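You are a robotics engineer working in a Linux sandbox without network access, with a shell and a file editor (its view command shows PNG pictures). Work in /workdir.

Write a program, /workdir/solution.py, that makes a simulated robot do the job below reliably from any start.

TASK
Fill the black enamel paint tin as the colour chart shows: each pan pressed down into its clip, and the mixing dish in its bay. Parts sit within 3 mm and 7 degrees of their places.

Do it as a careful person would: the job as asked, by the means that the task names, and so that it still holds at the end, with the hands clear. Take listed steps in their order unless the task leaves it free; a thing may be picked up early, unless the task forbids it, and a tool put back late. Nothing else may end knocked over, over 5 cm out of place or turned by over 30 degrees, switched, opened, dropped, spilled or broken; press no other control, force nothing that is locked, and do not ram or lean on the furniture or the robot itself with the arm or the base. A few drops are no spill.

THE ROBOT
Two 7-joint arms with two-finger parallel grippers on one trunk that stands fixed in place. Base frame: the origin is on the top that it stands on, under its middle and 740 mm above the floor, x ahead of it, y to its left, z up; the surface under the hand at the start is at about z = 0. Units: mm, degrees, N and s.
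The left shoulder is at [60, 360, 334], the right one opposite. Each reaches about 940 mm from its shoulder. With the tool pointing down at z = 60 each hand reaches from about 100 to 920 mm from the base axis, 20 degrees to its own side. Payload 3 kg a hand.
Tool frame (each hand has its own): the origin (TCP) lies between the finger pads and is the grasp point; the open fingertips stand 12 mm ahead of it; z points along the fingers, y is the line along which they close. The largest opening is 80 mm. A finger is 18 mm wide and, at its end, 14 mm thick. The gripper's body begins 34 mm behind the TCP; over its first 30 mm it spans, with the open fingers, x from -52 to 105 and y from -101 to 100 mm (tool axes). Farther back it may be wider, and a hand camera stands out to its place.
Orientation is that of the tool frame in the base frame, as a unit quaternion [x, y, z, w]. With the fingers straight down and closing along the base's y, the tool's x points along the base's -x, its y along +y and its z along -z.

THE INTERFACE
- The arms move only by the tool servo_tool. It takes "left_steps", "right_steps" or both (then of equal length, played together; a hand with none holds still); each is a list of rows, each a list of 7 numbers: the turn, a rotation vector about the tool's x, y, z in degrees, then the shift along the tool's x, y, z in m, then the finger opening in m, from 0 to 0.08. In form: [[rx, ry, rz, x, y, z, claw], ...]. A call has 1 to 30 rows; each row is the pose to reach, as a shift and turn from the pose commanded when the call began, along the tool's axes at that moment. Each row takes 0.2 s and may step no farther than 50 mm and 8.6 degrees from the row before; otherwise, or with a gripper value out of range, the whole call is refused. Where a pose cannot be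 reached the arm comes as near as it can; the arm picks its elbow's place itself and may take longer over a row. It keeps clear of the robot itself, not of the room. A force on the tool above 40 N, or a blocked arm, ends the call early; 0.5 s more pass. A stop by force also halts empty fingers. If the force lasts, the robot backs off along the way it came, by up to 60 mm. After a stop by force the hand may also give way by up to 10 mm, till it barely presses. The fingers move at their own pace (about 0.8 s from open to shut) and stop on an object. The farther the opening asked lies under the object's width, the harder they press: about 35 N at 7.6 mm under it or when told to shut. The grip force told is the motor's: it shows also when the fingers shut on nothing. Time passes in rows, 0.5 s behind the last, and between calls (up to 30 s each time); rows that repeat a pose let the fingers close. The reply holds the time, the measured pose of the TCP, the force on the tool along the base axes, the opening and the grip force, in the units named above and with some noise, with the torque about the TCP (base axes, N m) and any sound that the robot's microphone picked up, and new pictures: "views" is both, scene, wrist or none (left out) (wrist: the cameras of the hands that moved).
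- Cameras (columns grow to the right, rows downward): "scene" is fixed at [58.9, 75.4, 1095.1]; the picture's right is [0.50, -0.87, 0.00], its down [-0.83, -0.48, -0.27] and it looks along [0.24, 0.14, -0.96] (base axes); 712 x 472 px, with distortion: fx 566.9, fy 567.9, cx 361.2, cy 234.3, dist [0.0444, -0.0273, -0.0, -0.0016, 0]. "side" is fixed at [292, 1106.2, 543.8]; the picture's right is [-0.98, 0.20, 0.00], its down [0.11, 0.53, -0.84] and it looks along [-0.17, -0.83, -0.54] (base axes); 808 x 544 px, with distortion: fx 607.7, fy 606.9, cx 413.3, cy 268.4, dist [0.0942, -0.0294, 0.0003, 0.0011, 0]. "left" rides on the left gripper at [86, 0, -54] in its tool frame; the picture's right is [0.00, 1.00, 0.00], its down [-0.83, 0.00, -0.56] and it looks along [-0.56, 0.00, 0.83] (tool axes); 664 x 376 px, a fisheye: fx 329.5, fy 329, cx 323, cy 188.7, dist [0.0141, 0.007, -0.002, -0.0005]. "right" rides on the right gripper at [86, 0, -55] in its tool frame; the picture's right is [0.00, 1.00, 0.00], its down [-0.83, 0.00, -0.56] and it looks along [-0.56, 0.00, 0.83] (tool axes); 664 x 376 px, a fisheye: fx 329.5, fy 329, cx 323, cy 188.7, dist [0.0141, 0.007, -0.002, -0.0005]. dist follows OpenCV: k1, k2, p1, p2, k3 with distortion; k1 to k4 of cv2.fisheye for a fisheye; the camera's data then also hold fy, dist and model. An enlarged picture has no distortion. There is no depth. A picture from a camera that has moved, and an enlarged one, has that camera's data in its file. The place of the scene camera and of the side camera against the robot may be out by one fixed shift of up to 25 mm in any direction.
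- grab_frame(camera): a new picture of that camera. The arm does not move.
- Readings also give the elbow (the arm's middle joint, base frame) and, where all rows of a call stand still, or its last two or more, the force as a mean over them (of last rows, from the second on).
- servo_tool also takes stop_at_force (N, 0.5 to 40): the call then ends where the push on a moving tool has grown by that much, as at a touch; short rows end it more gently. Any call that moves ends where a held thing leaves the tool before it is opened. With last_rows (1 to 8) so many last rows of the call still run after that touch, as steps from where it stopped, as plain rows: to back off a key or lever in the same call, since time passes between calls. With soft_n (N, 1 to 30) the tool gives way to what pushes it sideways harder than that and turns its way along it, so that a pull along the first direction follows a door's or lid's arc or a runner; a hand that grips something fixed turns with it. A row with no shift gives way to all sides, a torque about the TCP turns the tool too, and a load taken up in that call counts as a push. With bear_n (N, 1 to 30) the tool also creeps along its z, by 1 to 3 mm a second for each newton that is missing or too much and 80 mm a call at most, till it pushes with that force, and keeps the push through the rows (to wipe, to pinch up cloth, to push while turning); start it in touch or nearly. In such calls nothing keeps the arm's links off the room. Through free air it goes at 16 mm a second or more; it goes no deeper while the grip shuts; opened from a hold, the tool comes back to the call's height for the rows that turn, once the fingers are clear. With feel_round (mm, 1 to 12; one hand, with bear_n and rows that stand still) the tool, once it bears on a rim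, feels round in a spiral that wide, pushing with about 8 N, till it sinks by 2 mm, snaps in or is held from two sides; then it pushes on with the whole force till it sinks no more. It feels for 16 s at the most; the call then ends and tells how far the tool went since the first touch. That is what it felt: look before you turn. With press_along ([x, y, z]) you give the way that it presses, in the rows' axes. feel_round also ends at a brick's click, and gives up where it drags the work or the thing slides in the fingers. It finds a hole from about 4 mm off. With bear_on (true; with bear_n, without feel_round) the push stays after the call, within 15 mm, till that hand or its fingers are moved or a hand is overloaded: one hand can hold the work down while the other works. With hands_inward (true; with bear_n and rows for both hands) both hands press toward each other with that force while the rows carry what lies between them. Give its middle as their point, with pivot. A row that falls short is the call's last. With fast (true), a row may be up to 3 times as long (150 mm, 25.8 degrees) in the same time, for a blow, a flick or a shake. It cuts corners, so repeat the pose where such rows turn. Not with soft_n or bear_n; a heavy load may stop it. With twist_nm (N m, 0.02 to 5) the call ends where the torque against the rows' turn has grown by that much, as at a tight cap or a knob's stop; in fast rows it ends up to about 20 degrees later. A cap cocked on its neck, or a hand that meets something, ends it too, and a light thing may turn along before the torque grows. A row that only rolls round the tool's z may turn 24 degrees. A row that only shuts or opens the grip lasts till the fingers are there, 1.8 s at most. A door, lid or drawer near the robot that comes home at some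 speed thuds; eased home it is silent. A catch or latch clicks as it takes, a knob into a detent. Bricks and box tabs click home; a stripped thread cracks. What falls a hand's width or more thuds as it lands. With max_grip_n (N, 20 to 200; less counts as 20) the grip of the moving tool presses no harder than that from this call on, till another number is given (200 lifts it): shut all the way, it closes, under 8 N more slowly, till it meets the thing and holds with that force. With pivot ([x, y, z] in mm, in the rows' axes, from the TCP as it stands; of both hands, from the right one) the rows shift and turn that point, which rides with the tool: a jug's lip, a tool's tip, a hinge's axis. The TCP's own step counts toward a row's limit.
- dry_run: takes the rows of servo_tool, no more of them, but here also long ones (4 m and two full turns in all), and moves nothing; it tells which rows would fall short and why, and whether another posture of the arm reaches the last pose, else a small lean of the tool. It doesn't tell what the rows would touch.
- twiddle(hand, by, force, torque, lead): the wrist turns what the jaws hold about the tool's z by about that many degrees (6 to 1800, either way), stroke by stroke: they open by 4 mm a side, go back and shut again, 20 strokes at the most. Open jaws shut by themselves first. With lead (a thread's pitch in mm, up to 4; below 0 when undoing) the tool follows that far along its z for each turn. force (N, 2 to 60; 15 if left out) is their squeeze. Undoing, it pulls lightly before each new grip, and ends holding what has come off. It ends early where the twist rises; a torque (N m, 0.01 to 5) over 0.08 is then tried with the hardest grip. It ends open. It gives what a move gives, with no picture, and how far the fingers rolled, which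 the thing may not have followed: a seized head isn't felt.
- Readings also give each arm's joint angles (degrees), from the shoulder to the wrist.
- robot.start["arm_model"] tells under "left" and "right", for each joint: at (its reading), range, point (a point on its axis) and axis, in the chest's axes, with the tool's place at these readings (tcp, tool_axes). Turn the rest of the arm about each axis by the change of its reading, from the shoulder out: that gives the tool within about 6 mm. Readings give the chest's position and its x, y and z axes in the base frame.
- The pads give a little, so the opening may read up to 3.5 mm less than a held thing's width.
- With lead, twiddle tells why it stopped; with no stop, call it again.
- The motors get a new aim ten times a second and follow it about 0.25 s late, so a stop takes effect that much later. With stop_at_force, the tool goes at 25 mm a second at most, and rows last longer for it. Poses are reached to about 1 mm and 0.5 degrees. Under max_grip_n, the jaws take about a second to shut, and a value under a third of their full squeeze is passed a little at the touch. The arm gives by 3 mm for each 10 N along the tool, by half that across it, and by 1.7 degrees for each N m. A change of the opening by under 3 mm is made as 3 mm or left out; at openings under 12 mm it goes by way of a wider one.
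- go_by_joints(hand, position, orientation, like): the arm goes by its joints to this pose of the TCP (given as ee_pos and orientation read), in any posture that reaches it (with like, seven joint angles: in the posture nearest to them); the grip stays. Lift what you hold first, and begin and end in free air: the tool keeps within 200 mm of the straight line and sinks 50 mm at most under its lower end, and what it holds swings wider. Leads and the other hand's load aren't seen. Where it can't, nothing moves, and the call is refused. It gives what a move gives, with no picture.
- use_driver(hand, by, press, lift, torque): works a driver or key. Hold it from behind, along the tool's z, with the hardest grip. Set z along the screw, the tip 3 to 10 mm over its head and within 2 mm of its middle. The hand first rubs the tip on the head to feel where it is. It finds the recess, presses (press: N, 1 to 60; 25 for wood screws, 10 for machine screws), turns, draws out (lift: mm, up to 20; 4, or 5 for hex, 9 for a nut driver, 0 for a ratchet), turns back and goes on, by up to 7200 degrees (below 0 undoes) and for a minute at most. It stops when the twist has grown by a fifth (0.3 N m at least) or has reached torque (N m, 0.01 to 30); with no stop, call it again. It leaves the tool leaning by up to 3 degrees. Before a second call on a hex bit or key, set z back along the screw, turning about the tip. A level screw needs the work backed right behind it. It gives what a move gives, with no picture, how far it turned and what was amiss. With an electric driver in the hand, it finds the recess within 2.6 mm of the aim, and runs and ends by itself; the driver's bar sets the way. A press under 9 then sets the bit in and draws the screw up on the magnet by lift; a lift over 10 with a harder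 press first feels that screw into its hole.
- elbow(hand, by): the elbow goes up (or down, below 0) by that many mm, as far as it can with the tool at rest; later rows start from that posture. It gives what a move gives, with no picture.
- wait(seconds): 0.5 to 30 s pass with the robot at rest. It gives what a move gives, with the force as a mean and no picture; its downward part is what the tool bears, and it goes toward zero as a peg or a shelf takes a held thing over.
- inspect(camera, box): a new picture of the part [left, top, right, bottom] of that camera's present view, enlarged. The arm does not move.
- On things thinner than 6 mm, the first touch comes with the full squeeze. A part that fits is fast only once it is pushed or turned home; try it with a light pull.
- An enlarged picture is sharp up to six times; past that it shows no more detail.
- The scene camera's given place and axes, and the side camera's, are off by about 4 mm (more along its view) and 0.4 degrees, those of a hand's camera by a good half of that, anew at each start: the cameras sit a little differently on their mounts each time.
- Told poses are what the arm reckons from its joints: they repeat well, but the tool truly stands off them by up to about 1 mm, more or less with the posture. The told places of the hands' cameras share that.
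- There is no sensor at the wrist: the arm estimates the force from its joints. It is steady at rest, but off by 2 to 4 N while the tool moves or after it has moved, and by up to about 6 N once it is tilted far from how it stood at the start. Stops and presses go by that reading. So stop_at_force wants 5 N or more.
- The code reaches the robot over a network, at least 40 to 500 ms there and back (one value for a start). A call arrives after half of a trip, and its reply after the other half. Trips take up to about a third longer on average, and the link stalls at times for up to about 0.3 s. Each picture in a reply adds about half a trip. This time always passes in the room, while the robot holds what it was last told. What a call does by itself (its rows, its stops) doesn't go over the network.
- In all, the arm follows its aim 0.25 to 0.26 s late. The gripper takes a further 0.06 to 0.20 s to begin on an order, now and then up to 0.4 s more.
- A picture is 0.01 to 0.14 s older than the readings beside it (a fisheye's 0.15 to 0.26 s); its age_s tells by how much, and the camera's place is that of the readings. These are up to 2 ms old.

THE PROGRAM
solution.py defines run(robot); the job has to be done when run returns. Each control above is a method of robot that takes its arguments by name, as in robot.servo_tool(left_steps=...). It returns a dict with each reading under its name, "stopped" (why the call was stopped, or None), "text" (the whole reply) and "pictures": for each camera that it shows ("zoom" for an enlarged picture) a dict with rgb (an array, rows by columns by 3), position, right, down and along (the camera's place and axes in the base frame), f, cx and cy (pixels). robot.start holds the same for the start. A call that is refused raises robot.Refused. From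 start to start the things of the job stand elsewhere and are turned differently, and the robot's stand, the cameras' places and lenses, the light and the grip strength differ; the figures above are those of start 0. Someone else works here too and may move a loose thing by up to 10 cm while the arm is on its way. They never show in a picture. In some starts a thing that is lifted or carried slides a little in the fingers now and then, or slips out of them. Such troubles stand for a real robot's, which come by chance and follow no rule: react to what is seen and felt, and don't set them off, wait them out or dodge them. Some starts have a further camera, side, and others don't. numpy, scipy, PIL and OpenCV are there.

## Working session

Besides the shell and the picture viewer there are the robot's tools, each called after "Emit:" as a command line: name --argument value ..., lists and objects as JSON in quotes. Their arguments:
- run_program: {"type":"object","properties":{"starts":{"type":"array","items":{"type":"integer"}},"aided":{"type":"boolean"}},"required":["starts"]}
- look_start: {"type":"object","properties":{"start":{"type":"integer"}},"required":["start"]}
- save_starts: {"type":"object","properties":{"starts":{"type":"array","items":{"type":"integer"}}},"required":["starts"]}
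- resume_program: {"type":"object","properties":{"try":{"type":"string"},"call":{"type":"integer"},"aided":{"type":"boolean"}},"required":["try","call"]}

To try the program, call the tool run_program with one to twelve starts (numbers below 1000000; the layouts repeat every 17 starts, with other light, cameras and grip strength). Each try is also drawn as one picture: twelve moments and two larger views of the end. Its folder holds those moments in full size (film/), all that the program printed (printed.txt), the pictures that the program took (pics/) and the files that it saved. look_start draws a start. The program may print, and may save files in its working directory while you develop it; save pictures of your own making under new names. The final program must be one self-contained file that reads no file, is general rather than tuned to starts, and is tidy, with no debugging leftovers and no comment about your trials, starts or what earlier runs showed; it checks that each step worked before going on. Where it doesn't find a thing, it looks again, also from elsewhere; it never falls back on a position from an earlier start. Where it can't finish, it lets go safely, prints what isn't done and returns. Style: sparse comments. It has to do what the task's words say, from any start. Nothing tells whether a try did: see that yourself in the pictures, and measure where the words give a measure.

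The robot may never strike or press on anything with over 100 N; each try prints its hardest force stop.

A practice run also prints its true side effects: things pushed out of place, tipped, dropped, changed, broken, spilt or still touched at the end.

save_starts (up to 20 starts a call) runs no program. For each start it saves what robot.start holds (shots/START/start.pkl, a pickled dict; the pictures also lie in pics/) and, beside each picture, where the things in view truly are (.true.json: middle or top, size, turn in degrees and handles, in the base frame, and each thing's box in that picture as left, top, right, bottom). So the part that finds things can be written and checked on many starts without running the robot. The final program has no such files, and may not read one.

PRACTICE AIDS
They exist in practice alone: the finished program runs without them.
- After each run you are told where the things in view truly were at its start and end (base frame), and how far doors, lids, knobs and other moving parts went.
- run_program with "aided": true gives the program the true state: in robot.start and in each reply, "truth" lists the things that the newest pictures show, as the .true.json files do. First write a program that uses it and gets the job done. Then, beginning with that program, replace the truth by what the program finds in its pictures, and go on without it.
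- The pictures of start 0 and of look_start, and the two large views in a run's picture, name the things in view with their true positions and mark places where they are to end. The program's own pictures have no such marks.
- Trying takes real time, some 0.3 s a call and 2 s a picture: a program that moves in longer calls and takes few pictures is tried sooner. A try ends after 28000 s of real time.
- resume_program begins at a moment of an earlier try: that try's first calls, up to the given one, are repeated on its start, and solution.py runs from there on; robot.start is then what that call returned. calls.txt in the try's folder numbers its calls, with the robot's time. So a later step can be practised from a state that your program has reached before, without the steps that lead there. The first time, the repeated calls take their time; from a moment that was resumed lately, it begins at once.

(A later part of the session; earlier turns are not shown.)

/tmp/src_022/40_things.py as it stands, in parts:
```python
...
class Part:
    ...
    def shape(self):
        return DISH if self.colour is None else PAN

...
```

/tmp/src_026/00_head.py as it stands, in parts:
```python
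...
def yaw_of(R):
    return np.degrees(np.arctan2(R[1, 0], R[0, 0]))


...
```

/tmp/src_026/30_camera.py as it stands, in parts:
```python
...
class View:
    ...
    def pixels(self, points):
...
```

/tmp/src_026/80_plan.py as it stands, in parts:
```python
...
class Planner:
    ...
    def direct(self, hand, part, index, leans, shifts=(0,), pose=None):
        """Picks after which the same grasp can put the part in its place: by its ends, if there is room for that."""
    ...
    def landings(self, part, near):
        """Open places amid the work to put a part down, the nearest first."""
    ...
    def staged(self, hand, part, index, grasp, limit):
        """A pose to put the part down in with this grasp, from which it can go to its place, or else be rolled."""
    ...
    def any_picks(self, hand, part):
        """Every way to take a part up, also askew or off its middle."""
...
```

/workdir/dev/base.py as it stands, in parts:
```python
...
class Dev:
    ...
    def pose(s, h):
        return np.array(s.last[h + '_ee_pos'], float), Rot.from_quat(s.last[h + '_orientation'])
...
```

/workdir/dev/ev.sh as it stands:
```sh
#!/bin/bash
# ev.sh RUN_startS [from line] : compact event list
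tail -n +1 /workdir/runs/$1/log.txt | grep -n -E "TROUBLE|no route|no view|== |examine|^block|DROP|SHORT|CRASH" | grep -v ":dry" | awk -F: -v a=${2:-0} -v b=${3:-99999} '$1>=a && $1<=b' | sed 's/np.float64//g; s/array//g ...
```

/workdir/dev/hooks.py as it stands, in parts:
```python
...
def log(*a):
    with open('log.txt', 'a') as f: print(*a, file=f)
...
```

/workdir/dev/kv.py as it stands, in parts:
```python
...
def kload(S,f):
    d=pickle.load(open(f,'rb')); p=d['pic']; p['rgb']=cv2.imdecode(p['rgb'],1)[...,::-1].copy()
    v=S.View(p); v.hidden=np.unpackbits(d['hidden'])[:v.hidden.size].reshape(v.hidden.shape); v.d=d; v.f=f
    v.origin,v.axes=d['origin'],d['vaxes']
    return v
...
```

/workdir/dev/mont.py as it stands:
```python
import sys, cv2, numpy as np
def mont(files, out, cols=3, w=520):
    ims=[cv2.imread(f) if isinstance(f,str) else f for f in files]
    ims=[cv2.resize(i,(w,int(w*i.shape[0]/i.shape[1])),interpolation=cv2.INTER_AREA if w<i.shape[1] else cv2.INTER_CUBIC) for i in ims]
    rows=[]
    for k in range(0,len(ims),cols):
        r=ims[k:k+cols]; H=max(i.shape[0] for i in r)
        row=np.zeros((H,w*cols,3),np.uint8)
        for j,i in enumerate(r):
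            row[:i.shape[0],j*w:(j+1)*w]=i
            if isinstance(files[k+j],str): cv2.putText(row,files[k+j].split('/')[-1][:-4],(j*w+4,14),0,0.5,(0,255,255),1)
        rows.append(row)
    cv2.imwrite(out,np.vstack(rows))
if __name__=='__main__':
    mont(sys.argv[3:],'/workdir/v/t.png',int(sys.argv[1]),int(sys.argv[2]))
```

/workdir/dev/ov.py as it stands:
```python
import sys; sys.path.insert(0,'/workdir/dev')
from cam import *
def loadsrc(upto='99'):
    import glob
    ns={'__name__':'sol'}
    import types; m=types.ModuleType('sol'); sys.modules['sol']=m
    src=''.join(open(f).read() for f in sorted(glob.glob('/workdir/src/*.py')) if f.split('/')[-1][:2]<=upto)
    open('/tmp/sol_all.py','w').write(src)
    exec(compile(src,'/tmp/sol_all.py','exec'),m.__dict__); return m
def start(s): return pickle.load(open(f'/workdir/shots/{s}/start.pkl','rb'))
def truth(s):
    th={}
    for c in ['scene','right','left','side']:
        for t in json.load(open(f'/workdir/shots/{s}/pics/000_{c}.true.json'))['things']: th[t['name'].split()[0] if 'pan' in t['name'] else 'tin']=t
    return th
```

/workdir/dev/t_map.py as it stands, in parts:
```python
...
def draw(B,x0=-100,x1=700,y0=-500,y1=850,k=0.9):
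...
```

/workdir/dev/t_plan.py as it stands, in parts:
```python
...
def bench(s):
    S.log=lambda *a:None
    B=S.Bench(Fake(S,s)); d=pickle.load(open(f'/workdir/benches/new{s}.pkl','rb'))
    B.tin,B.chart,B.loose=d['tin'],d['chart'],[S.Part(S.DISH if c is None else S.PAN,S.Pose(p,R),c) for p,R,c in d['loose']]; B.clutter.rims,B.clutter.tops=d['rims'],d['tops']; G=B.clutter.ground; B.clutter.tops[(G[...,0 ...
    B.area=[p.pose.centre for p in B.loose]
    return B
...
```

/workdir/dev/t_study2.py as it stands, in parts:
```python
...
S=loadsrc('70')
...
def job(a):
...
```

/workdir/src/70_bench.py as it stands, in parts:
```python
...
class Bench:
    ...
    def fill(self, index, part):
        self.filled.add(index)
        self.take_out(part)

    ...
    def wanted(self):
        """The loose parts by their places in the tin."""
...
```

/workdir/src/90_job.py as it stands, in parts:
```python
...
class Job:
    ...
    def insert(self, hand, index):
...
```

```bash
cd /workdir && tail -n 8 runs/027_start7/log.txt | cut -c1-200; grep -c . runs/027_start7/log.txt; sed -n 1,72p runs/027_start7/log.txt | grep -v '^   \|picture' | cut -c1-150; cat dev/kv.py | head -40; ls runs/027_start7/film | head -20
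```

```text
    1019.0 l [176.6 -33.4 226.2] w 16.0 q 84 -4 -5 138 -17 65 -30 F [-1.2, -0.9, 0.0]  
picture 184 left whole
picture 185 left zoom
find tin 0.61 [212.   -1.5  -0.4]
   old 292 0.64 new 292 0.64
check [0.07 0.11 0.08 0.05 0.05] True
    1023.0 l [399.1 118.  441.5] w 16.0 q 41 -19 -1 122 -8 87 -38 F [-2.2, -1.7, 0.5]  
    1025.0 l [366.1 360.6 642. ] w 16.0 q 0 -35 0 105 0 110 -44 F [-1.4, -1.6, 0.0]  
780
lens right [-2.8  -0.48  2.56]
chart (array([488.,  62.,   5.]), np.float64(0.68))
lens left [ 3.49  0.11 -2.02]
chart (array([488.,  61.,   6.]), np.float64(0.68))
find tin 0.64 [212.1  -3.8  -0. ]
TIN [213.   -1.4   0. ] 9.5
CHOSEN [2, 7, 13, 8, 5, 16]
== direct 2 left Grasp(spin=180, lean=10, shift=0, depth=5.2, margin=4.0) 9 [438.  -51.4   0. ]
import sys; sys.path.insert(0,'/workdir/dev')
from ov import *
from mont import mont
import glob
def kload(S,f):
    d=pickle.load(open(f,'rb')); p=d['pic']; p['rgb']=cv2.imdecode(p['rgb'],1)[...,::-1].copy()
    v=S.View(p); v.hidden=np.unpackbits(d['hidden'])[:v.hidden.size].reshape(v.hidden.shape); v.d=d; v.f=f
    v.origin,v.axes=d['origin'],d['vaxes']
    return v
def kall(S,run): return [kload(S,f) for f in sorted(glob.glob(f'/workdir/runs/{run}/k*.pkl'))]
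def show(v):
    im=v.rgb.copy(); c,_=cv2.findContours(v.hidden,cv2.RETR_LIST,cv2.CHAIN_APPROX_NONE); cv2.drawContours(im,c,-1,(255,0,255),1)
    cv2.putText(im,v.f.split('/')[-1][:-4]+v.d['hand'][0],(4,24),0,.8,(255,255,0),2)
    return im[...,::-1]
if __name__=='__main__':
    S=loadsrc('30'); run=sys.argv[1]; cols=int(sys.argv[2]); w=int(sys.argv[3])
    ks=eval(sys.argv[4])
    mont([show(kload(S,f'/workdir/runs/{run}/k{k:03d}.pkl')) for k in ks],'/workdir/v/t.png',cols,w)
import copy
def tool(v):
    v=copy.copy(v); A=v.d['axes']; v.origin=A.T@(v.d['origin']-v.d['place']); v.axes=A.T@v.d['vaxes']; v.hidden=v.hidden*0; return v
def calib(S,vs,verbose=False):
    for h in ('left','right'):
        ws=[tool(v) for v in vs if v.d['hand']==h and v.fisheye is not None]; sh=S.pads(ws[0].d['width']); I=S.Pose(np.zeros(3),np.eye(3))
        def f(ws):
            p,_=sh.fit(ws,I,6*np.eye(3),[],finest=1); return sh.fit(ws,p,2*np.eye(3),[],finest=.1)
        p,m=f(ws[:8])
        if verbose: print(h,(-p.centre).round(2),m.mean().round(2),np.std([f([w])[0].centre for w in ws],0).round(2))
        for v in vs:
            if v.d['hand']==h: v.origin=v.d['origin']-v.d['axes']@p.centre
00_0s.png
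01_37s.png
02_60s.png
03_127s.png
04_170s.png
05_250s.png
06_315s.png
07_439s.png
08_546s.png
09_748s.png
10_884s.png
11_1025s.png
```

View /workdir/runs/027_start7/film.png

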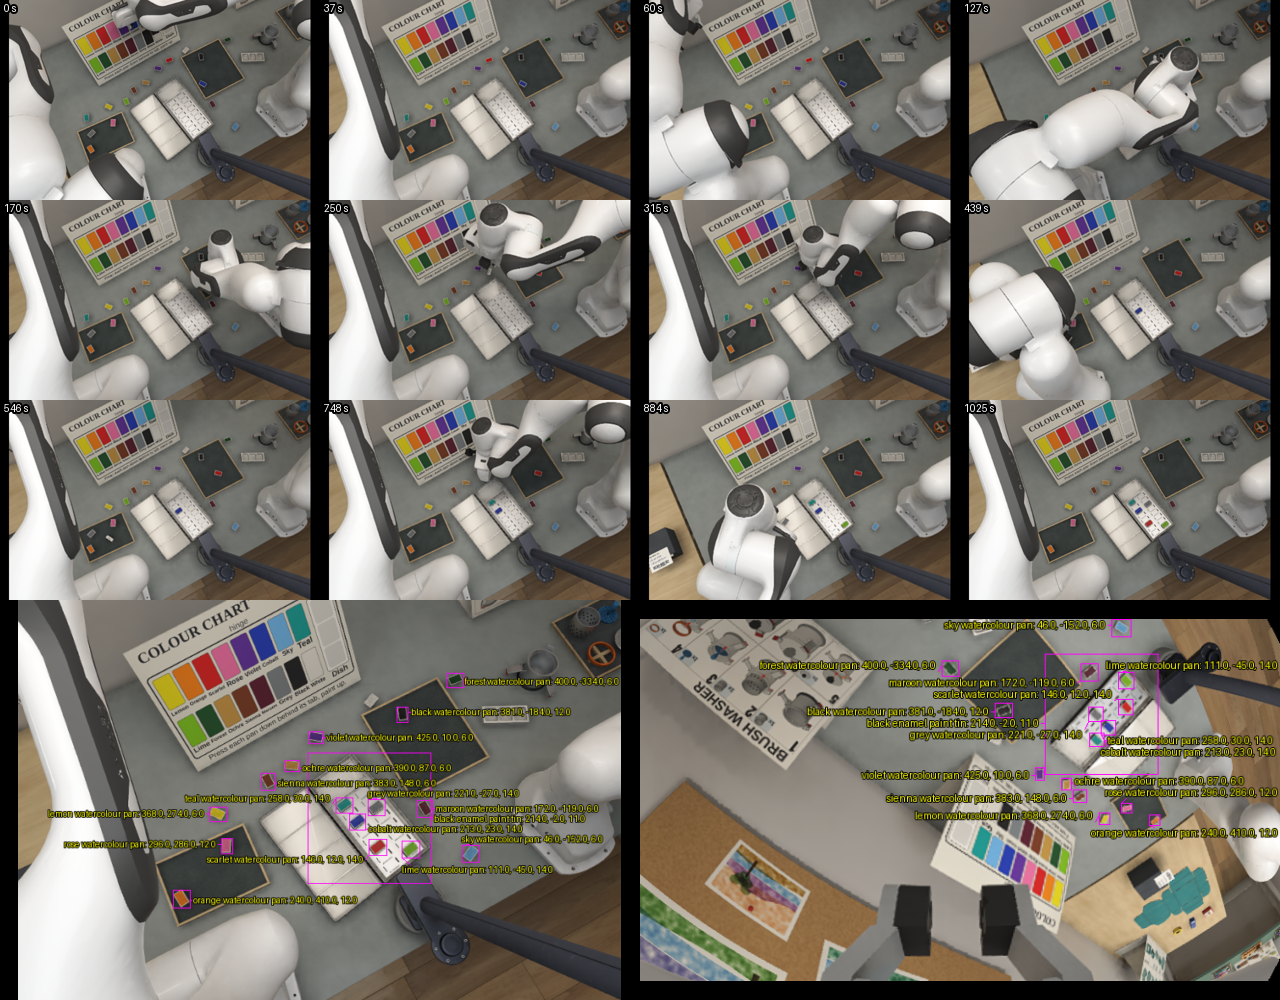

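```bash
cd /workdir && cat dev/t_study2.py; sed -n 30,60p dev/t_plan.py; cat src/45_clutter.py
```

```text
import sys,time; sys.path.insert(0,'dev')
from kv import *
from fake import Fake
from multiprocessing import Pool
cv2.setNumThreads(1)
np.set_printoptions(suppress=True,linewidth=200)
S=loadsrc('70')
ORDER='lemon orange scarlet rose violet cobalt sky teal lime forest ochre sienna maroon grey black white dish'.split()
def survey_views(S,run):
    n=0
    for l in open(f'/workdir/runs/{run}/log.txt'):
        if l.startswith('picture'): n+=1
        if l.startswith('find tin'): break
    vs=[kload(S,f'/workdir/runs/{run}/k{k:03d}.pkl') for k in range(1,n+1)]
    pairs=[];charts=[];i=0
    while i<n:
        if i+1<n and vs[i+1].fisheye is None: pairs+=vs[i:i+2]; i+=2
        else: charts.append(vs[i]); i+=1
    calib(S,vs); return pairs,charts
def job(a):
    RUN,s=a
    out=[]; S.log=lambda *a: out.append(' '.join(map(str,a))) if a[0].strip() else None
    vs,cs=survey_views(S,f'{RUN}_start{s}'); th=truth(s%17); t=time.time()
    B=S.Bench(Fake(S,s%17))
    B.chart=max([c for v in cs if (c:=S.find_chart(v))],key=lambda c:c[2])
    B.study(vs); w=B.wanted()
    err={ORDER[k]:(p.pose.centre+6*S.UP-th[ORDER[k]]['centre']).round() .tolist() for k,p in w.items() if ORDER[k] in th}
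    g=S.colour_gaps([w[k].colour for k in w if k<16],B.chart[1]); d=g.diagonal() if len(g)==16 else g.min(1)
    print(s,round(time.time()-t),len(w),len(B.loose),'stray',[p.pose.centre.round() for p in B.loose if p.stray],'white',15 in w and w[15].colour.min().round(2),'gap',d.max().round(2),'margin',(np.sort(g,1)[:,1]-d).min().round(2),{k:e for k,e in err.items() if S.norm(np.array(e))>3.5},flush=True)
    pickle.dump(dict(tin=B.tin,chart=B.chart,loose=[(p.pose.centre,p.pose.R,p.colour) for p in B.loose if not p.stray],rims=B.clutter.rims,tops=B.clutter.tops),open(f'/workdir/benches/new{s%17}.pkl','wb'))
if __name__=='__main__':
    A=[(f.split('/')[-1][:3],int(f.split('start')[1])) for r in sys.argv[1:] for f in sorted(glob.glob(f'/workdir/runs/{r}_start*'))]
    with Pool(2) as P: R=P.map(job,A,1)
        if not c or c[0]>25:
            e=P.slide(list(B.hands.values()),p,100)
            txt+=f' PULL {e and (e[2][-1].centre[:2].round().tolist(),round(S.wrap(S.yaw_of(e[2][-1].R)-S.yaw_of(e[2][0].R))),e[0].name,round(e[1][0].cost),e[1][0].choice)}'
        out.append(txt)
    print(s,round(time.time()-t),'; '.join(out),flush=True)
if __name__=='__main__':
  with Pool(2) as P: R=P.map(job,eval(sys.argv[1]) if len(sys.argv)>1 else range(17),1)
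def disc(radius):
    return cv2.getStructuringElement(cv2.MORPH_ELLIPSE, (2 * radius + 1,) * 2)


class Clutter:
    """A height map of all else on the bench: the trays' rims, and what the pictures have not shown to be free."""
    CELL, RIM = 2.0, 10.5
    HEIGHTS = np.array([RIM, 44, 56, 68, 80, 92, 104, 128, 164, 200, 248, 296])

    def __init__(self):
        self.ground = sheet(np.array([300, 200, self.RIM - 1]), (1000, 1800), self.CELL)
        self.rims, self.known = np.zeros(self.ground.shape[:2], bool), np.zeros(self.ground.shape[:2], np.uint8)
        self.rim_view, self.tops = np.zeros((2, *self.rims.shape))

    def cells(self, points):
        at = np.round((points[..., :2] - self.ground[0, 0, :2]) / self.CELL).astype(int)
        return at[..., 1].clip(0, self.rims.shape[0] - 1), at[..., 0].clip(0, self.rims.shape[1] - 1)

    def add_rims(self, view):
        """Rims are narrow strips of wood colour."""
        sight = view.origin - self.ground
        quality = view.sees(self.ground) * (sight[..., 2] / norm(sight)) ** 2 / norm(sight)
        colour = view.sample(self.ground, cv2.GaussianBlur(view.rgb, (0, 0), 1)).astype(np.float32) + 12
        warmth = np.log(colour[..., 0] / colour[..., 2])
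        strip = (cv2.morphologyEx(warmth, cv2.MORPH_TOPHAT, disc(3)) > 0.2) & (quality > 0)
        strip &= warmth > np.log(np.median((view.rgb[..., 0] + 12.0) / (view.rgb[..., 2] + 12.0))) + 0.2
        pieces, _ = ndimage.label(strip, np.ones((3, 3)))
        better = quality > 0.9 * self.rim_view
        self.rims[better] = ((np.bincount(pieces.ravel()) > 22)[pieces] & strip)[better]
        self.rim_view = np.maximum(self.rim_view, quality)

    def carve(self, views, flat, tall):
        """Keeps the space that is unseen, or is seen mostly against edges other than known things' and wood's own."""
        for solid in flat + tall:
            corners = solid.centre + np.array(list(product((-1, 1), repeat=3))) * solid.half @ solid.R.T
            cv2.fillConvexPoly(self.known, cv2.convexHull(np.int32(self.cells(corners)[::-1]).T.copy()), 1)
        known = cv2.dilate(self.known | self.rims, disc(8)) > 0
        voxels = (self.ground[::3, ::3][~known[::3, ::3]] + np.arange(26, 290, 12)[:, None, None] * UP).reshape(-1, 3)
        on_stand = (voxels[:, 0] < 25) & (np.abs(voxels[:, 1]) < 470)
        voxels = voxels[(voxels[:, 2] < np.where(voxels[:, 0] > 500, 290, 130)) & ~on_stand]
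        plain, edged, explained, unseen = votes = np.zeros((4, len(voxels)), int)
        for view in views:
            image = cv2.GaussianBlur(view.rgb.astype(np.float32), (0, 0), 1.3)
            slope = np.sqrt((cv2.Scharr(image, -1, 1, 0) ** 2 + cv2.Scharr(image, -1, 0, 1) ** 2).mean(2)) / 32
            slope *= ndimage.minimum_filter(np.log((image[..., 0] + 12) / (image[..., 2] + 12)), 5) < 0.25
            behind = known | ndimage.binary_dilation(
                np.any([solid.blocks(view.origin, self.ground) for solid in tall], 0), iterations=8)
            edge = (view.sample(self.ground, slope) > 0.016 * view.level) & ~behind
            edge = cv2.morphologyEx(cv2.dilate(np.uint8(edge), disc(2)), cv2.MORPH_CLOSE, disc(5))
            fields, _ = ndimage.label(1 - edge)
            kind = np.where(behind, 2, edge | (np.bincount(fields.ravel()) < 5000)[fields])
            kind[~view.sees(self.ground) | (norm(self.ground - view.origin) > 2 * view.origin[2])] = 3
            kind[[0, -1]] = kind[:, [0, -1]] = 3
            index = np.flatnonzero(voxels[:, 2] < view.origin[2] - 20)
            votes[kind[self.cells(view.slide(voxels[index], self.RIM))], index] += 1
        taken = voxels[(edged > 3 * plain) & (edged >= explained) | (plain + explained == 0)]
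        tops, feet = np.zeros((2, *known.shape))
        np.maximum.at(tops, self.cells(taken), taken[:, 2] + 6)
        feet[self.cells(taken[taken[:, 2] < 55])] = 1
        feet = cv2.morphologyEx(cv2.dilate(feet, np.ones((3, 3))), cv2.MORPH_OPEN, disc(3))
        self.tops = cv2.dilate(tops, np.ones((3, 3))) * cv2.dilate(feet, disc(15))

    def update(self):
        layers = [self.rims] + [self.tops > below for below in self.HEIGHTS[:-1]]
        self.gaps = np.stack([cv2.distanceTransform(1 - np.uint8(layer), cv2.DIST_L2, 5) for layer in layers], -1)
        self.gaps = np.minimum(self.gaps, 500) * self.CELL - self.CELL / 2

    def distance(self, points):
        flat, above = self.gaps[self.cells(points)], points[..., 2:] - self.HEIGHTS
        return (np.hypot(flat.clip(0), above.clip(0)) + np.maximum(flat, above).clip(max=0)).min(-1)
```

```bash
cd /workdir && cat src/20_room.py; cat dev/t_map.py
```

```text
# ---------------------------------------------------------------- obstacles and ways round them

class Room:
    """What the arms must keep clear of."""

    def __init__(self, arms):
        self.arms = arms
        self.solids = {'fixtures': fixtures(arms.values())}
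        self.bases = [Solid(arm.foot + [x, -y * np.sign(arm.foot[1]), 38.2 + tall / 2], (172.6, 172.6, tall),
                            rounding=86.3, margin=10.8)
                      for arm in arms.values() for x, y, tall in ((5.3, 6.2, 116.3), (-68.9, 2.1, 75))]
        self.joints, self.refused = {}, []
        self.clutter = None

    def gaps(self, centres, radius, ignore=()):
        """The least distance to any thing for each row of balls, up to 30 mm; the fingers ignore some things."""
        points, size = centres.reshape(-1, 3), np.tile(radius + 2 * (radius > 5), len(centres))
        gap = np.minimum(points[:, 2] - size - 0.5, 30)
        low = np.flatnonzero(points[:, 2] - size < 60)
        for key, solids in self.solids.items():
            for solid in solids:
                reach = np.abs(solid.R) @ solid.half + solid.margin + 30
                near = low if solid.centre[2] + reach[2] < 60 else np.arange(len(points))
                near = near[size[near] > 8] if key in ignore else near
                near = near[(np.abs(points[near] - solid.centre) < reach + size[near, None]).all(1)]
                gap[near] = np.minimum(gap[near], solid.distance(points[near]) - size[near])
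        if self.clutter is not None:
            gap = np.minimum(gap, self.clutter.distance(points) - size)
        return gap.reshape(len(centres), -1).min(1)

    def leeway(self, place, axes, opening):
        """How much nearer to the arms' bases their control would let a hand come, for each pose."""
        corners = place[:, None] + hand_corners(opening) @ axes.transpose(0, 2, 1)
        return np.min([base.distance(corners).min(1) for base in self.bases], 0)

    def hand_gaps(self, tools, opening, ignore=()):
        balls = hand_balls(opening)
        place, axes = np.array([tool.centre for tool in tools]), np.array([tool.R for tool in tools])
        things = self.gaps(place[:, None] + balls[:, :3] @ axes.transpose(0, 2, 1), balls[:, 3], ignore)
        return np.minimum(things, self.leeway(place, axes, opening))

    def clearance(self, arm, q, opening, load=None, ignore=(), other=None):
        """For each posture, the least distance to anything, and that to the robot beyond what its control likes."""
        place, axes = arm.tool(q)
        hand = hand_balls(opening) if load is None else np.concatenate([hand_balls(opening), load])
        body, leeway = arm.balls(q), self.leeway(place, axes, opening)
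        centres = np.concatenate([body, place[:, None] + hand[:, :3] @ axes.transpose(0, 2, 1)], 1)
        radius = np.concatenate([arm.body[:, 3], hand[:, 3]])
        link = np.concatenate([arm.link, np.full(len(hand), 7)])

        def between(part, balls, girth):
            part = part & (radius > 5)
            mine = centres[:, part]
            square = (mine ** 2).sum(2)[..., None] + (balls ** 2).sum(2)[:, None] - 2 * mine @ balls.transpose(0, 2, 1)
            return (np.sqrt(np.maximum(square, 0)) - radius[part, None] - girth).min((1, 2))

        mate = self.mate(arm)
        at = np.array([self.joints[mate.name] if other is None else other], float)
        place, axes = mate.tool(at)
        theirs = np.concatenate([mate.balls(at)[0], place + HAND[:, :3] @ axes[0].T, place])
        trunk, forearm = arm.link <= 2, (arm.link > 2) & (arm.body[:, 2] < 950)
        own = np.array([between(link >= 5, body[:, trunk], arm.body[trunk, 3]),
                        between(link == 7, body[:, trunk], arm.body[trunk, 3]),
                        between(link == 7, body[:, forearm], arm.body[forearm, 3]),
                        between(link > 0, theirs[None], np.r_[mate.body[:, 3], HAND[:, 3], 55])]).T
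        things = np.minimum(self.gaps(centres[:, link > 2], radius[link > 2], ignore), leeway)
        return np.minimum(things, (own - [8, 15, 0, 16]).min(1)), (own - [22, 48, 20, 55]).min(1)

    def shadowed(self, arm, q, lines):
        """Whether the robot or the chart stands in a line of sight, for each posture."""
        mate = self.mate(arm)
        gap = np.min([solid.distance(lines) for key in ('fixtures', 'chart') for solid in self.solids.get(key, ())], 0)
        for who, balls in ((arm, arm.balls(q)), (mate, mate.balls(np.array([self.joints[mate.name]])))):
            gap = np.minimum(gap, (norm(lines[:, :, None] - balls[:, None]) - who.body[:, 3]).min(2))
        return gap.min(1) < 6

    def robot_balls(self):
        balls = beads((0, 0, 30), (0, 0, 90), 52) + beads((-10, 0, 130), (-90, 0, 550), 30) + [[45, 0, 96, 32]]
        for name, arm in self.arms.items():
            balls += beads(arm.foot + 40 * UP, arm.foot + 100 * UP, 70)
            balls += np.c_[arm.balls(self.joints[name][None])[0], arm.body[:, 3] + 4].tolist()
        return np.array(balls)

    def was_refused(self, arm, q):
        return any(name == arm.name and np.abs(q - old).max() < 12 for name, old in self.refused)

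    def mate(self, arm):
        return self.arms['left' if arm.name == 'right' else 'right']

    def route(self, arm, start, goal, opening, load=None):
        """Postures to pass from start to goal: level if that is clear, else round or over things, else searched for."""
        ends = np.array([start, goal])
        end_gaps, end_places = np.array(self.clearance(arm, ends, opening, load)), arm.tool(ends)[0]

        def clear(path, lift=np.inf):
            q = np.concatenate([np.linspace(a, b, int(np.abs(b - a).max() / 1.5) + 2) for a, b in zip(path, path[1:])])
            place = arm.tool(q)[0]
            if load is not None and place[:, 2].max() > end_places[:, 2].max() + lift + 12:
                return False
            needed = np.minimum(end_gaps, 9)[:, None] - 1.5 + norm(place[:, None] - end_places) / 12
            return (np.array(self.clearance(arm, q, opening, load)) > needed.min(2).clip(max=9)).all()

        bows = [turn('z', angle) @ [width, 0, 0] for width in (45, 110) for angle in range(0, 360, 45)]
        for offset in [0 * UP, 25 * UP, *(bows if load is not None else ()), 70 * UP, 130 * UP, 220 * UP]:
            share = np.linspace(0, 1, max(int(np.abs(goal - start).max() / 50) + 2, 4 * offset[:2].any()))
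            even = start + share[:, None] * (goal - start)
            place, axes = arm.tool(even)
            place[:, 2] = np.interp(share, [0, 1], end_places[:, 2])
            q, ok = arm.solve(place + offset, axes, even, 25, 0.3)
            path = [start, *np.where(ok[:, None], q, even)[slice(None) if offset[2] else slice(1, -1)], goal]
            if clear(path):
                return shorten(path, lambda part: clear(part, offset[2]))[1:]
        path = search(arm, start, goal, clear)
        return path and shorten(path, clear)[1:]


def shorten(path, clear):
    short, i = [path[0]], 0
    while i < len(path) - 1:
        i = next((j for j in range(len(path) - 1, i + 1, -1) if clear([path[i], path[j]])), i + 1)
        short.append(path[i])
    return short


def search(arm, start, goal, clear):
    """Grows a tree of postures from each end until they meet."""
    rng = np.random.default_rng(1)
    weight = np.array([1, 1, 0.7, 0.8, 0.4, 0.4, 0.25])
    trees = [[[start]], [[goal]]]

    def grow(tree, aim, reach):
        branch = min(tree, key=lambda b: norm((b[-1] - aim) * weight))
        share = min(1, reach / (norm((aim - branch[-1]) * weight) + 1e-6))
        step = branch[-1] + share * (aim - branch[-1])
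        if not clear([branch[-1], step]):
            return None
        tree.append(branch + [step])
        return tree[-1]

    for k in range(700):
        mine, theirs = trees[k % 2], trees[1 - k % 2]
        aim = start + rng.random() * (goal - start) + rng.normal(size=7) * rng.uniform(8, 45)
        branch = grow(mine, np.clip(aim, arm.low + 4, arm.high - 4), rng.uniform(5, 30))
        while branch and (joined := grow(theirs, branch[-1], 25)):
            if np.allclose(joined[-1], branch[-1]):
                path = branch + joined[-2::-1]
                return path[::-1] if k % 2 else path
    return None


import sys; sys.path.insert(0,'dev')
from t_plan import *
def draw(B,x0=-100,x1=700,y0=-500,y1=850,k=0.9):
    xs,ys=np.arange(x1,x0,-1/k),np.arange(y1,y0,-1/k); G=np.stack([*np.meshgrid(xs,ys,indexing='ij'),np.full((len(xs),len(ys)),6.)],-1)
    im=np.full((*G.shape[:2],3),235,np.uint8); c=B.clutter.cells(G)
    im[B.is_inside(G)]=(215,235,215)
    t=B.clutter.tops[c]; im[t>0]=np.stack([200-t[t>0]/2]*3,-1)*[1,.8,1]; im[B.clutter.rims[c]]=(40,120,200)
    for key,sol in B.room.solids.items():
        for s in sol:
            m=s.distance(G)<0
            if key=='bases': im[m&(s.distance(G)>-1.5)]=(0,0,255)
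            else: im[m]=(255*np.clip(key.colour[::-1],0,1)*.85 if key.colour is not None else (255,0,255)) if isinstance(key,S.Part) else (130,130,130)
    return im
if __name__=='__main__':
    ims=[]
    for s in eval(sys.argv[1]):
        im=draw(bench(s)); cv2.putText(im,str(s),(5,40),0,1.3,(0,0,0),2); ims.append(im)
    mont(ims,'/workdir/v/t.png',2,int(sys.argv[2]) if len(sys.argv)>2 else 900)
```

```bash
cd /workdir && cp benches/new7.pkl /tmp/new7_old.pkl && cat > /tmp/t7.py <<'EOF'
import sys; sys.path.insert(0,'/workdir/dev')
import t_study2 as T
T.job(('027',7))
from t_map import *
import shutil
ims=[]
for f in ('/workdir/benches/new7.pkl','/tmp/new7_old.pkl'):
    if 'old' in f: shutil.copy('/workdir/benches/new7.pkl','/tmp/new7_new.pkl'); shutil.copy(f,'/workdir/benches/new7.pkl')
    B=bench(7); P=S.Planner(B); d=B.wanted().get(16)
    print(d and d.pose.centre, d and S.yaw_of(d.pose.R))
    for h in B.hands.values():
        print(h.name,[(round(r.cost),r.choice) for r in P.direct(h,d,16,S.LEANING,(0,-3,3))[:2]],[(round(r.cost),r.choice) for r in P.any_picks(h,d)[:2]])
    ims.append(draw(B))
mont(ims,'/workdir/v/t.png',2,900)
EOF
python3 /tmp/t7.py
```

```text
7 30 17 17 stray [] white 0.83 gap 0.08 margin 0.08 {}
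[ 272.47316964 -384.03884051    0.        ] 153.42
right [] [(22, Grasp(spin=270, lean=45, shift=0, depth=5.2, margin=4.0)), (23, Grasp(spin=270, lean=45, shift=0, depth=5.2, margin=4.0))]
left [] [(13, Grasp(spin=90, lean=-20, shift=-12, depth=5.2, margin=4.0)), (13, Grasp(spin=90, lean=-10, shift=-24, depth=5.2, margin=4.0))]
[ 272.24919322 -384.54020832    0.        ] 153.3
right [] [(23, Grasp(spin=270, lean=45, shift=0, depth=5.2, margin=4.0)), (23, Grasp(spin=270, lean=45, shift=0, depth=5.2, margin=4.0))]
left [] [(13, Grasp(spin=90, lean=-20, shift=-12, depth=5.2, margin=4.0)), (13, Grasp(spin=90, lean=-10, shift=-24, depth=5.2, margin=4.0))]
```

View /workdir/v/t.png

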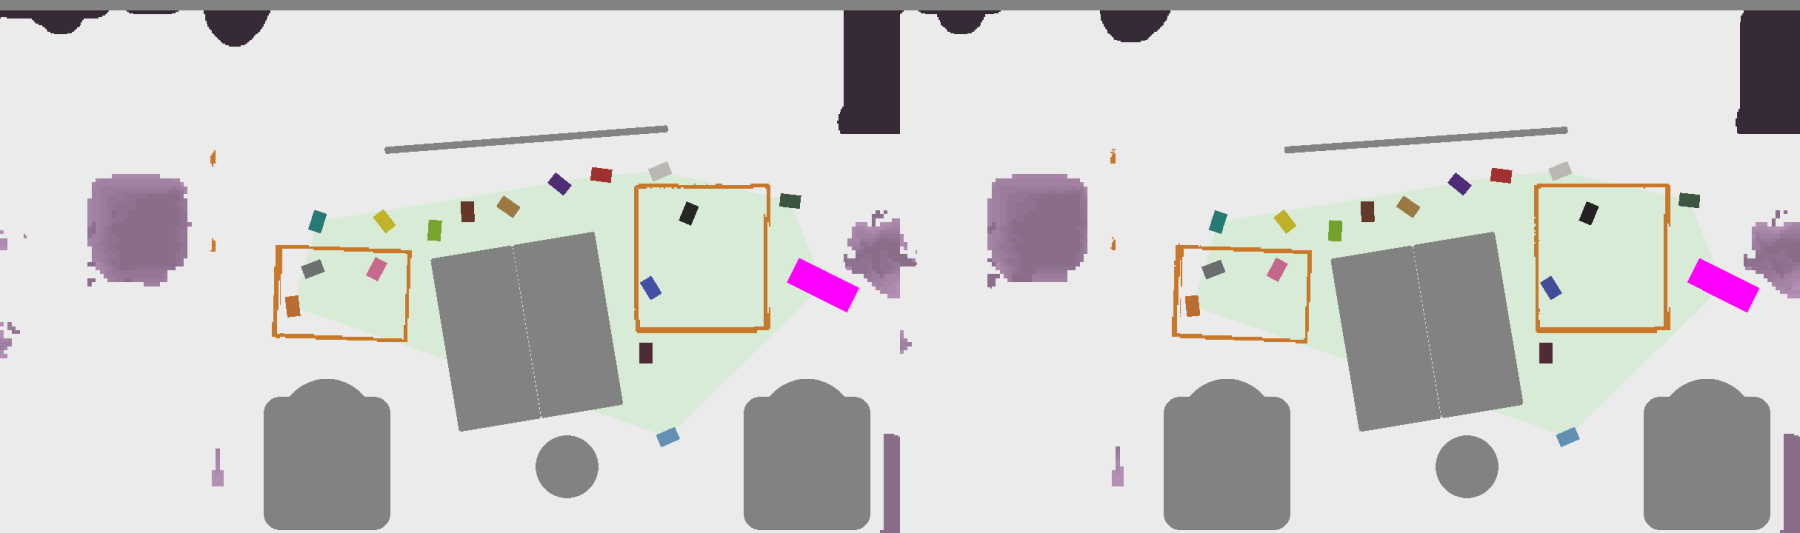

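```bash
cd /workdir && cat > /tmp/t8.py <<'EOF'
import sys; sys.path.insert(0,'/workdir/dev')
from t_plan import *
def job2(s):
    B=bench(s); P=S.Planner(B); d=B.wanted()[16]
    B.area+=list(B.tin(S.PLACES))
    n0=len(list(P.landings(d,d.pose.centre)))
    for k,p in B.wanted().items():
        if k!=16: B.fill(k,p)
    L=list(P.landings(d,d.pose.centre))
    dr=min([r.cost for h in B.hands.values() for r in P.direct(h,d,16,S.LEANING,(0,-3,3))[:1]],default=None)
    st=[]
    for h in B.hands.values():
        k=P.any_picks(h,d)
        if k:
            ac=[r for r in k if r.choice.spin%180][:1]
            st.append((h.name[0],[ (round(r.cost),(q:=P.staged(h,d,16,r.choice,25)) and q.centre[:2].round().tolist()) for r in ac]))
    print(s,n0,len(L),'direct',dr and round(dr),st,flush=True)
with Pool(2) as P: P.map(job2,range(17),1)
EOF
python3 /tmp/t8.py
```

```text
1 1 7 direct 3 [('r', [(2, [340.0, -90.0])]), ('l', [(2, [340.0, -90.0])])]
0 2 5 direct 2 [('r', [(2, [320.0, 10.0])]), ('l', [(1, [320.0, 10.0])])]
3 1 8 direct 4 [('r', [(5, [300.0, -210.0])]), ('l', [(2, [300.0, -210.0])])]
2 1 6 direct 2 [('r', [(2, [340.0, -90.0])]), ('l', [(2, [340.0, -90.0])])]
4 1 7 direct 2 [('r', [(4, [340.0, -190.0])]), ('l', [(2, [340.0, -190.0])])]
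5 2 9 direct 3 [('r', [(2, [340.0, -90.0])]), ('l', [(2, [340.0, -90.0])])]
7 0 3 direct None [('r', [(23, [300.0, -190.0])]), ('l', [(13, [300.0, -190.0])])]
6 1 6 direct 5 [('r', [(19, [300.0, -90.0])]), ('l', [(18, [300.0, -90.0])])]
9 0 7 direct 13 [('r', []), ('l', [])]
8 0 4 direct 2 [('r', [(2, [340.0, -90.0])]), ('l', [(1, [340.0, -90.0])])]
10 2 6 direct 2 [('r', [(2, [340.0, 10.0])]), ('l', [(2, [340.0, 10.0])])]
11 1 6 direct 3 [('r', [(8, [300.0, -190.0])]), ('l', [(1, [300.0, -190.0])])]
12 4 6 direct 2 [('r', [(2, [340.0, 10.0])]), ('l', [(2, [340.0, 10.0])])]
13 3 7 direct 3 [('r', [(3, [320.0, -90.0])]), ('l', [(2, [320.0, -90.0])])]
14 2 4 direct 2 [('r', [(2, [340.0, 110.0])]), ('l', [(2, [340.0, 110.0])])]
15 1 9 direct 3 [('r', [(3, [320.0, -90.0])]), ('l', [(2, [320.0, -90.0])])]
16 1 8 direct 2 [('r', [(3, [320.0, -90.0])]), ('l', [(2, [320.0, -90.0])])]
```

```bash
cd /workdir && sed -n 749,767p runs/027_start3/log.txt | grep picture | tr '\n' ' '; echo; dev/ev.sh 027_start16 | cut -c1-3500; echo; dev/ev.sh 027_start11 | cut -c1-4500
```

```text
picture 179 left whole picture 180 left zoom picture 181 left whole picture 182 left zoom picture 183 left whole picture 184 left zoom picture 185 left whole picture 186 left zoom 
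72:== direct 6 left s180l10 5 [459.5 -34.5 0 ]|89:DROP 6 [253 130 0] [258 126 157]|90:T the part was lost |107:block 1.29 19.0 [258 126 11]|108:block 0.82 12.0 [256 129 6]|109:ex 3 [257 127 10] 1.29, 19, [258, 128, 11]|110:== stage None right s0l10 4 [258.3 128.3 11.4] [160 130 0]|135:== direct 6 right s0l0 3 [158.7 130.6 0 ]|166:== direct 8 right s180l10 15 [260.8 384.5 6 ]|183:DROP 8 [242 184 0] [237 181 136]|184:T the part was lost |196:no view [233.65393407 189.97183855 10 ]|199:no view [233.65393407 189.97183855 10 ]|203:block 0.96 19.0 [266 153 11]|204:ex 3 [237 181 136] 0.96, 19, [270, 154, 11]|215:block 1.08 19.0 [268 154 10]|216:ex 3 [270 154 11] 1.08, 19, [271, 155, 11]|217:== stage None right s90l0 2 [270.7 154.8 10.9] [160 170 0]|251:no view [148.27346705 174.21954574 10 ]|254:no view [148.27346705 174.21954574 10 ]|259:block 1.37 19.0 [160 169 -1]|260:ex 3 [158 171 0] 1.37, 19, [158, 169, 0]|261:== roll right s180l-25 [19 30 12] [158.3 169 0.3] [160 170 9]|297:no view [162.00354401 180.05933066 10 ]|300:no view [162.00354401 180.05933066 10 ]|305:block 1.4 12.0 [165 164 1]|306:block 0.85 12.0 [165 162 8]|307:ex 3 [160 170 0] 1.4, 12, [163, 162, 2]|308:== roll right s180l-5 [12 30 19] [163.2 162 2.2] [160 170 5]|335:== direct 8 right s0l0 3 [162 165.8 0 ]|367:== direct 14 right s180l10 8 [ 267.3 -103.3 6 ]|382:DROP 14 [260 -90 0] [265 -87 153]|383:T the part was lost |388:== direct 14 right s0l10 5 [263.5 -87.6 6 ]|419:== direct 9 left s0l10 15 [ 99.5 -193.7 0 ]|439:DROP 9 [483 172 0] [488 175 134]|440:T the part was lost |454:block 1.33 19.0 [488 174 20]|455:block 0.78 12.0 [396 177 6]|456:ex 3 [488 175 134] 1.33, 19, [487, 175, 21]|466:block 1.45 19.0 [487 174 21]|467:block 0.75 12.0 [416 168 6]|468:block 0.86 12.0 [486 173 15]|469:block 0.77 12.0 [397 176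 6]|470:ex 3 [487 175 21] 1.45, 19, [487, 175, 22]|471:== stage None left s0l0 0 [487.1 175.2 21.7] [460 -70 0]|493:== direct 9 left s0l10 6 [459.2 -70 0 ]|524:== direct 10 left s180l10 7 [396.1 491.8 0 ]|539:DROP 10 [358 148 0] [363 144 152]|540:T the part was lost |556:block 0.76 12.0 [253 105 15]|557:ex 3 [363 144 152] None|572:block 0.78 12.0 [310 183 14]|573:block 0.79 12.0 [290 184 14]|574:ex 3 [371 231 114] None|591:ex 3 [380 319 76] None|608:ex 3 [388 406 38] None|624:ex 3 [397 494 0] None|643:ex 3 [322 22 0] None|658:no view [241.6608676 292.1234957 10 ]|661:no view [241.6608676 292.1234957 10 ]|668:ex 3 [241 282 0] None|680:no view [520.33074042 13.97373215 10 ]|682:no view [520.33074042 13.97373215 10 ]|686:ex 3 [510 14 0] None|698:no view [531.80087359 252.04644656 10 ]|700:no view [531.80087359 252.04644656 10 ]|705:block 0.79 19.0 [417 156 8]|706:ex 3 [531 262 0] None|720:no view [130.50563077 68.34397798 10 ]|727:ex 3 [140 69 0] None|744:block 1.0 12.0 [ 376 -102 22]|745:block 0.98 12.0 [ 376 -134 22]|746:ex 3 [ 264 -128 0] 1.0, 12, [ 374, -104, 23]|756:ex 3 [ 374 -104 23] None|757:== direct 16 right s180l0 6 [ 359.6 -102.6 6 ]|772:DROP 16 [284 127 0] [284 127 79]|773:T the part was lost |788:block 1.05 40.0 [285 129 18]|789:block 0.85 19.0 [266 156 13]|790:block 0.85 19.0 [287 130 13]|791:block 0.76 19.0 [308 101 14]|792:ex 3 [284 127 79] 1.05, 40, [287, 131, 18]|807:block 1.22 40.0 [286 129 16]|808:block 0.86 19.0 [272 155 15]|809:block 0.96 19.0 [292 129 16]|810:ex 3 [310 50 55] 1.22, 40, [288, 130, 17]|826:ex 3 [336 -26 30] None|841:ex 3 [ 362 -103 6] None|856:block 1.28 40.0 [286 129 18]|857:block 0.93 19.0 [304 104 16]|858:block 0.92 19.0 [268 151 16]

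72:== direct 2 left s180l10 11 [ 340.6 -288.4 6 ]|89:DROP 2 [238 82 0] [243 79 134]|90:T the part was lost |106:block 1.58 19.0 [250 36 13]|107:block 0.9 12.0 [250 35 4]|108:ex 3 [248 37 10] 1.58, 19, [247, 37, 13]|109:== stage None right s0l10 6 [247 36.6 13.5] [160 10 0]|134:== direct 2 right s0l10 4 [162.1 9.5 0 ]|165:== direct 11 right s0l0 7 [ 78.7 137.6 0 ]|182:DROP 11 [348 67 0] [349 67 129]|183:T the part was lost |199:block 1.45 19.0 [256 10 8]|200:block 0.8 12.0 [350 135 5]|201:ex 3 [258 10 10] 1.45, 19, [258, 10, 9]|202:== stage None right s0l0 3 [257.7 9.9 9.4] [160 10 0]|233:ex 3 [161 6 0] None|234:== direct 13 right s0l0 5 [389.1 249.5 0 ]|251:DROP 13 [420 250 0] [420 250 138]|252:T the part was lost |268:block 0.77 12.0 [359 125 23]|269:ex 3 [420 250 138] None|284:ex 3 [406 249 69] None|298:ex 3 [391 247 0] None|316:ex 3 [442 277 0] None|327:no view [310.76019885 340.59392525 10 ]|335:ex 3 [316 332 0] None|349:block 0.78 12.0 [522 124 6]|350:block 0.78 12.0 [522 140 6]|351:block 0.79 12.0 [522 101 6]|352:block 0.75 12.0 [522 115 6]|353:block 0.75 12.0 [522 -41 7]|354:block 0.75 12.0 [521 -25 8]|355:block 0.78 12.0 [530 15 8]|356:ex 3 [442 75 0] None|373:ex 3 [300 471 0] None|392:ex 3 [160 8 0] None|393:== direct 13 right s0l0 3 [416.7 252.7 0 ]|399:T the part is not where it was |406:== direct 5 left s180l0 6 [ 246.7 -223.9 6 ]|425:DROP 5 [347 40 0] [347 40 134]|426:T the part was lost |442:block 1.38 12.0 [243 50 6]|443:block 0.76 12.0 [354 31 13]|444:ex 3 [347 40 134] 1.38, 12, [240, 50, 7]|455:block 1.34 19.0 [161 10 -2]|456:block 1.55 12.0 [244 49 7]|457:block 0.86 19.0 [161 13 1]|458:ex 3 [240 50 7] 1.55, 12, [240, 49, 7]|459:== stage None right s180l-10 4 [239.9 49.2 7.2] [160 10 0]|475:T something is in the way |507:ex 3 [163 8 0] None|512:no view [110.02356782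 168.31608691 10 ]|519:no view [110.02356782 168.31608691 10 ]|522:no view [110.02356782 168.31608691 10 ]|527:ex 3 [120 170 0] None|528:== direct 6 left s180l0 9 [ 295.4 -372.1 -0 ]|549:DROP 6 [291 14 0] [291 15 133]|550:T the part was lost |566:block 1.44 19.0 [159 9 -2]|567:block 0.9 19.0 [284 36 14]|568:ex 3 [159 11 0] 1.44, 19, [160, 10, 0]|569:== roll left s180l-25 [19 30 12] [160 10.1 0 ] [160 10 9]|608:block 1.62 12.0 [159 1 -1]|609:block 0.95 19.0 [284 36 14]|610:ex 3 [160 10 0] 1.62, 12, [160, 2, 0]|611:== roll right s0l50 [12 30 19] [159.9 1.9 0 ] [160 10 5]|638:== direct 11 right s0l10 3 [173.4 14.8 0 ]|669:== direct 13 right s180l-10 6 [510.8 240.2 0 ]|702:== direct 16 right s0l10 11 [ 314.9 -198.9 6 ]|717:DROP 16 [274 181 0] [279 182 80]|718:T the part was lost |733:block 1.27 40.0 [281 175 15]|734:block 0.93 19.0 [282 201 10]|735:block 0.84 40.0 [283 142 12]|736:block 0.82 40.0 [279 205 17]|737:block 0.8 19.0 [284 169 5]|738:block 0.78 19.0 [282 202 10]|739:ex 3 [279 182 80] 1.27, 40, [281, 174, 16]|755:block 1.36 40.0 [282 175 14]|756:block 1.13 19.0 [283 31 8]|757:block 0.99 40.0 [280 206 18]|758:block 0.8 40.0 [284 144 10]|759:block 0.79 19.0 [284 139 16]|760:block 0.82 19.0 [284 203 15]|761:block 0.85 19.0 [281 178 11]|762:block 0.76 19.0 [276 203 14]|763:ex 3 [288 87 61] 1.36, 40, [282, 173, 15]|778:block 1.17 19.0 [284 33 9]|779:block 0.79 12.0 [345 121 10]|780:ex 3 [297 -7 43] 1.17, 19, [281, 32, 9]|790:block 1.41 40.0 [281 174 15]|791:block 0.83 40.0 [279 206 17]|792:block 0.99 19.0 [282 162 11]|793:block 0.82 40.0 [283 142 11]|794:block 0.82 19.0 [280 196 14]|795:block 0.87 19.0 [285 172 7]|796:ex 3 [282 173 15] 1.41, 40, [281, 173, 16]|797:== stage 16 right s0l0 -1 [281 172.6 15.6] [140 30 0]|803:T the hand did not get to the part |820:block 1.23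 40.0 [281 173 14]|821:block 0.8 40.0 [279 204 16]|822:block 0.81 40.0 [283 142 11]|823:block 0.81 19.0 [281 196 14]|824:block 1.0 19.0 [283 162 11]|825:block 0.78 19.0 [282 173 5]|826:ex 3 [281 173 16] 1.23, 40, [281, 172, 14]|827:== stage 16 right s180l0 3 [280.9 172.1 14.4] [140 10 0]|832:T the hand did not get to the part |849:block 1.18 40.0 [281 173 15]|850:block 0.79 40.0 [279 204 18]|851:block 0.78 40.0 [283 141 11]|852:ex 3 [281 172 14] 1.18, 40, [281, 172, 16]|853:== stage 16 right s90l0 7 [280.8 171.6 15.6] [140 30 0]|885:block 1.25 19.0 [284 32 9]|886:ex 3 [284 29 10] 1.25, 19, [281, 31, 10]|887:== stage None left s270l20 7 [280.8 31.3 9.6] [180 -30 0]|920:block 1.44 19.0 [181 -29 -2]|921:ex 3 [180 -29 0] 1.44, 19, [181, -29, 0]|922:== roll left s180l-25 [19 30 12] [181.3 -28.6 0 ] [180 -30 9]|957:block 1.49 12.0 [175 -38 -1]|958:ex 3 [180 -30 0] 1.49, 12, [176,
```

```bash
cd /workdir && sed -n 540,557p runs/027_start16/log.txt | grep picture | tr '\n' ' '; python3 - <<'EOF'
import sys; sys.path.insert(0,'/workdir/dev')
from kv import *
S=loadsrc('40')
import re
L=open('/workdir/runs/027_start16/log.txt').read().split('\n')
ks=[int(l.split()[1]) for l in L[540:574] if l.startswith('picture') and 'zoom' in l]
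ims=[]
for k in ks[:6]:
    v=kload(S,f'/workdir/runs/027_start16/k{k:03d}.pkl'); c=v.pixels(np.array([400,176,25.])).astype(int)
    im=np.pad(v.rgb,((90,90),(90,90),(0,0)))[c[1]:c[1]+180,c[0]:c[0]+180,::-1]
    if im.shape[:2]==(180,180): ims.append(cv2.resize(im,(300,300),interpolation=cv2.INTER_CUBIC))
L=open('/workdir/runs/027_start3/log.txt').read().split('\n')
for k in (180,182,184,186):
    v=kload(S,f'/workdir/runs/027_start3/k{k:03d}.pkl'); c=v.pixels(np.array([256,66,25.])).astype(int)
    im=np.pad(v.rgb,((150,150),(150,150),(0,0)))[c[1]:c[1]+300,c[0]:c[0]+300,::-1]; ims.append(im)
mont(ims,'/workdir/v/t.png',5,300)
EOF
```

```text
picture 128 left whole picture 129 left zoom picture 130 left whole picture 131 left zoom picture 132 left whole picture 133 left zoom picture 134 left whole picture 135 left zoom 
```

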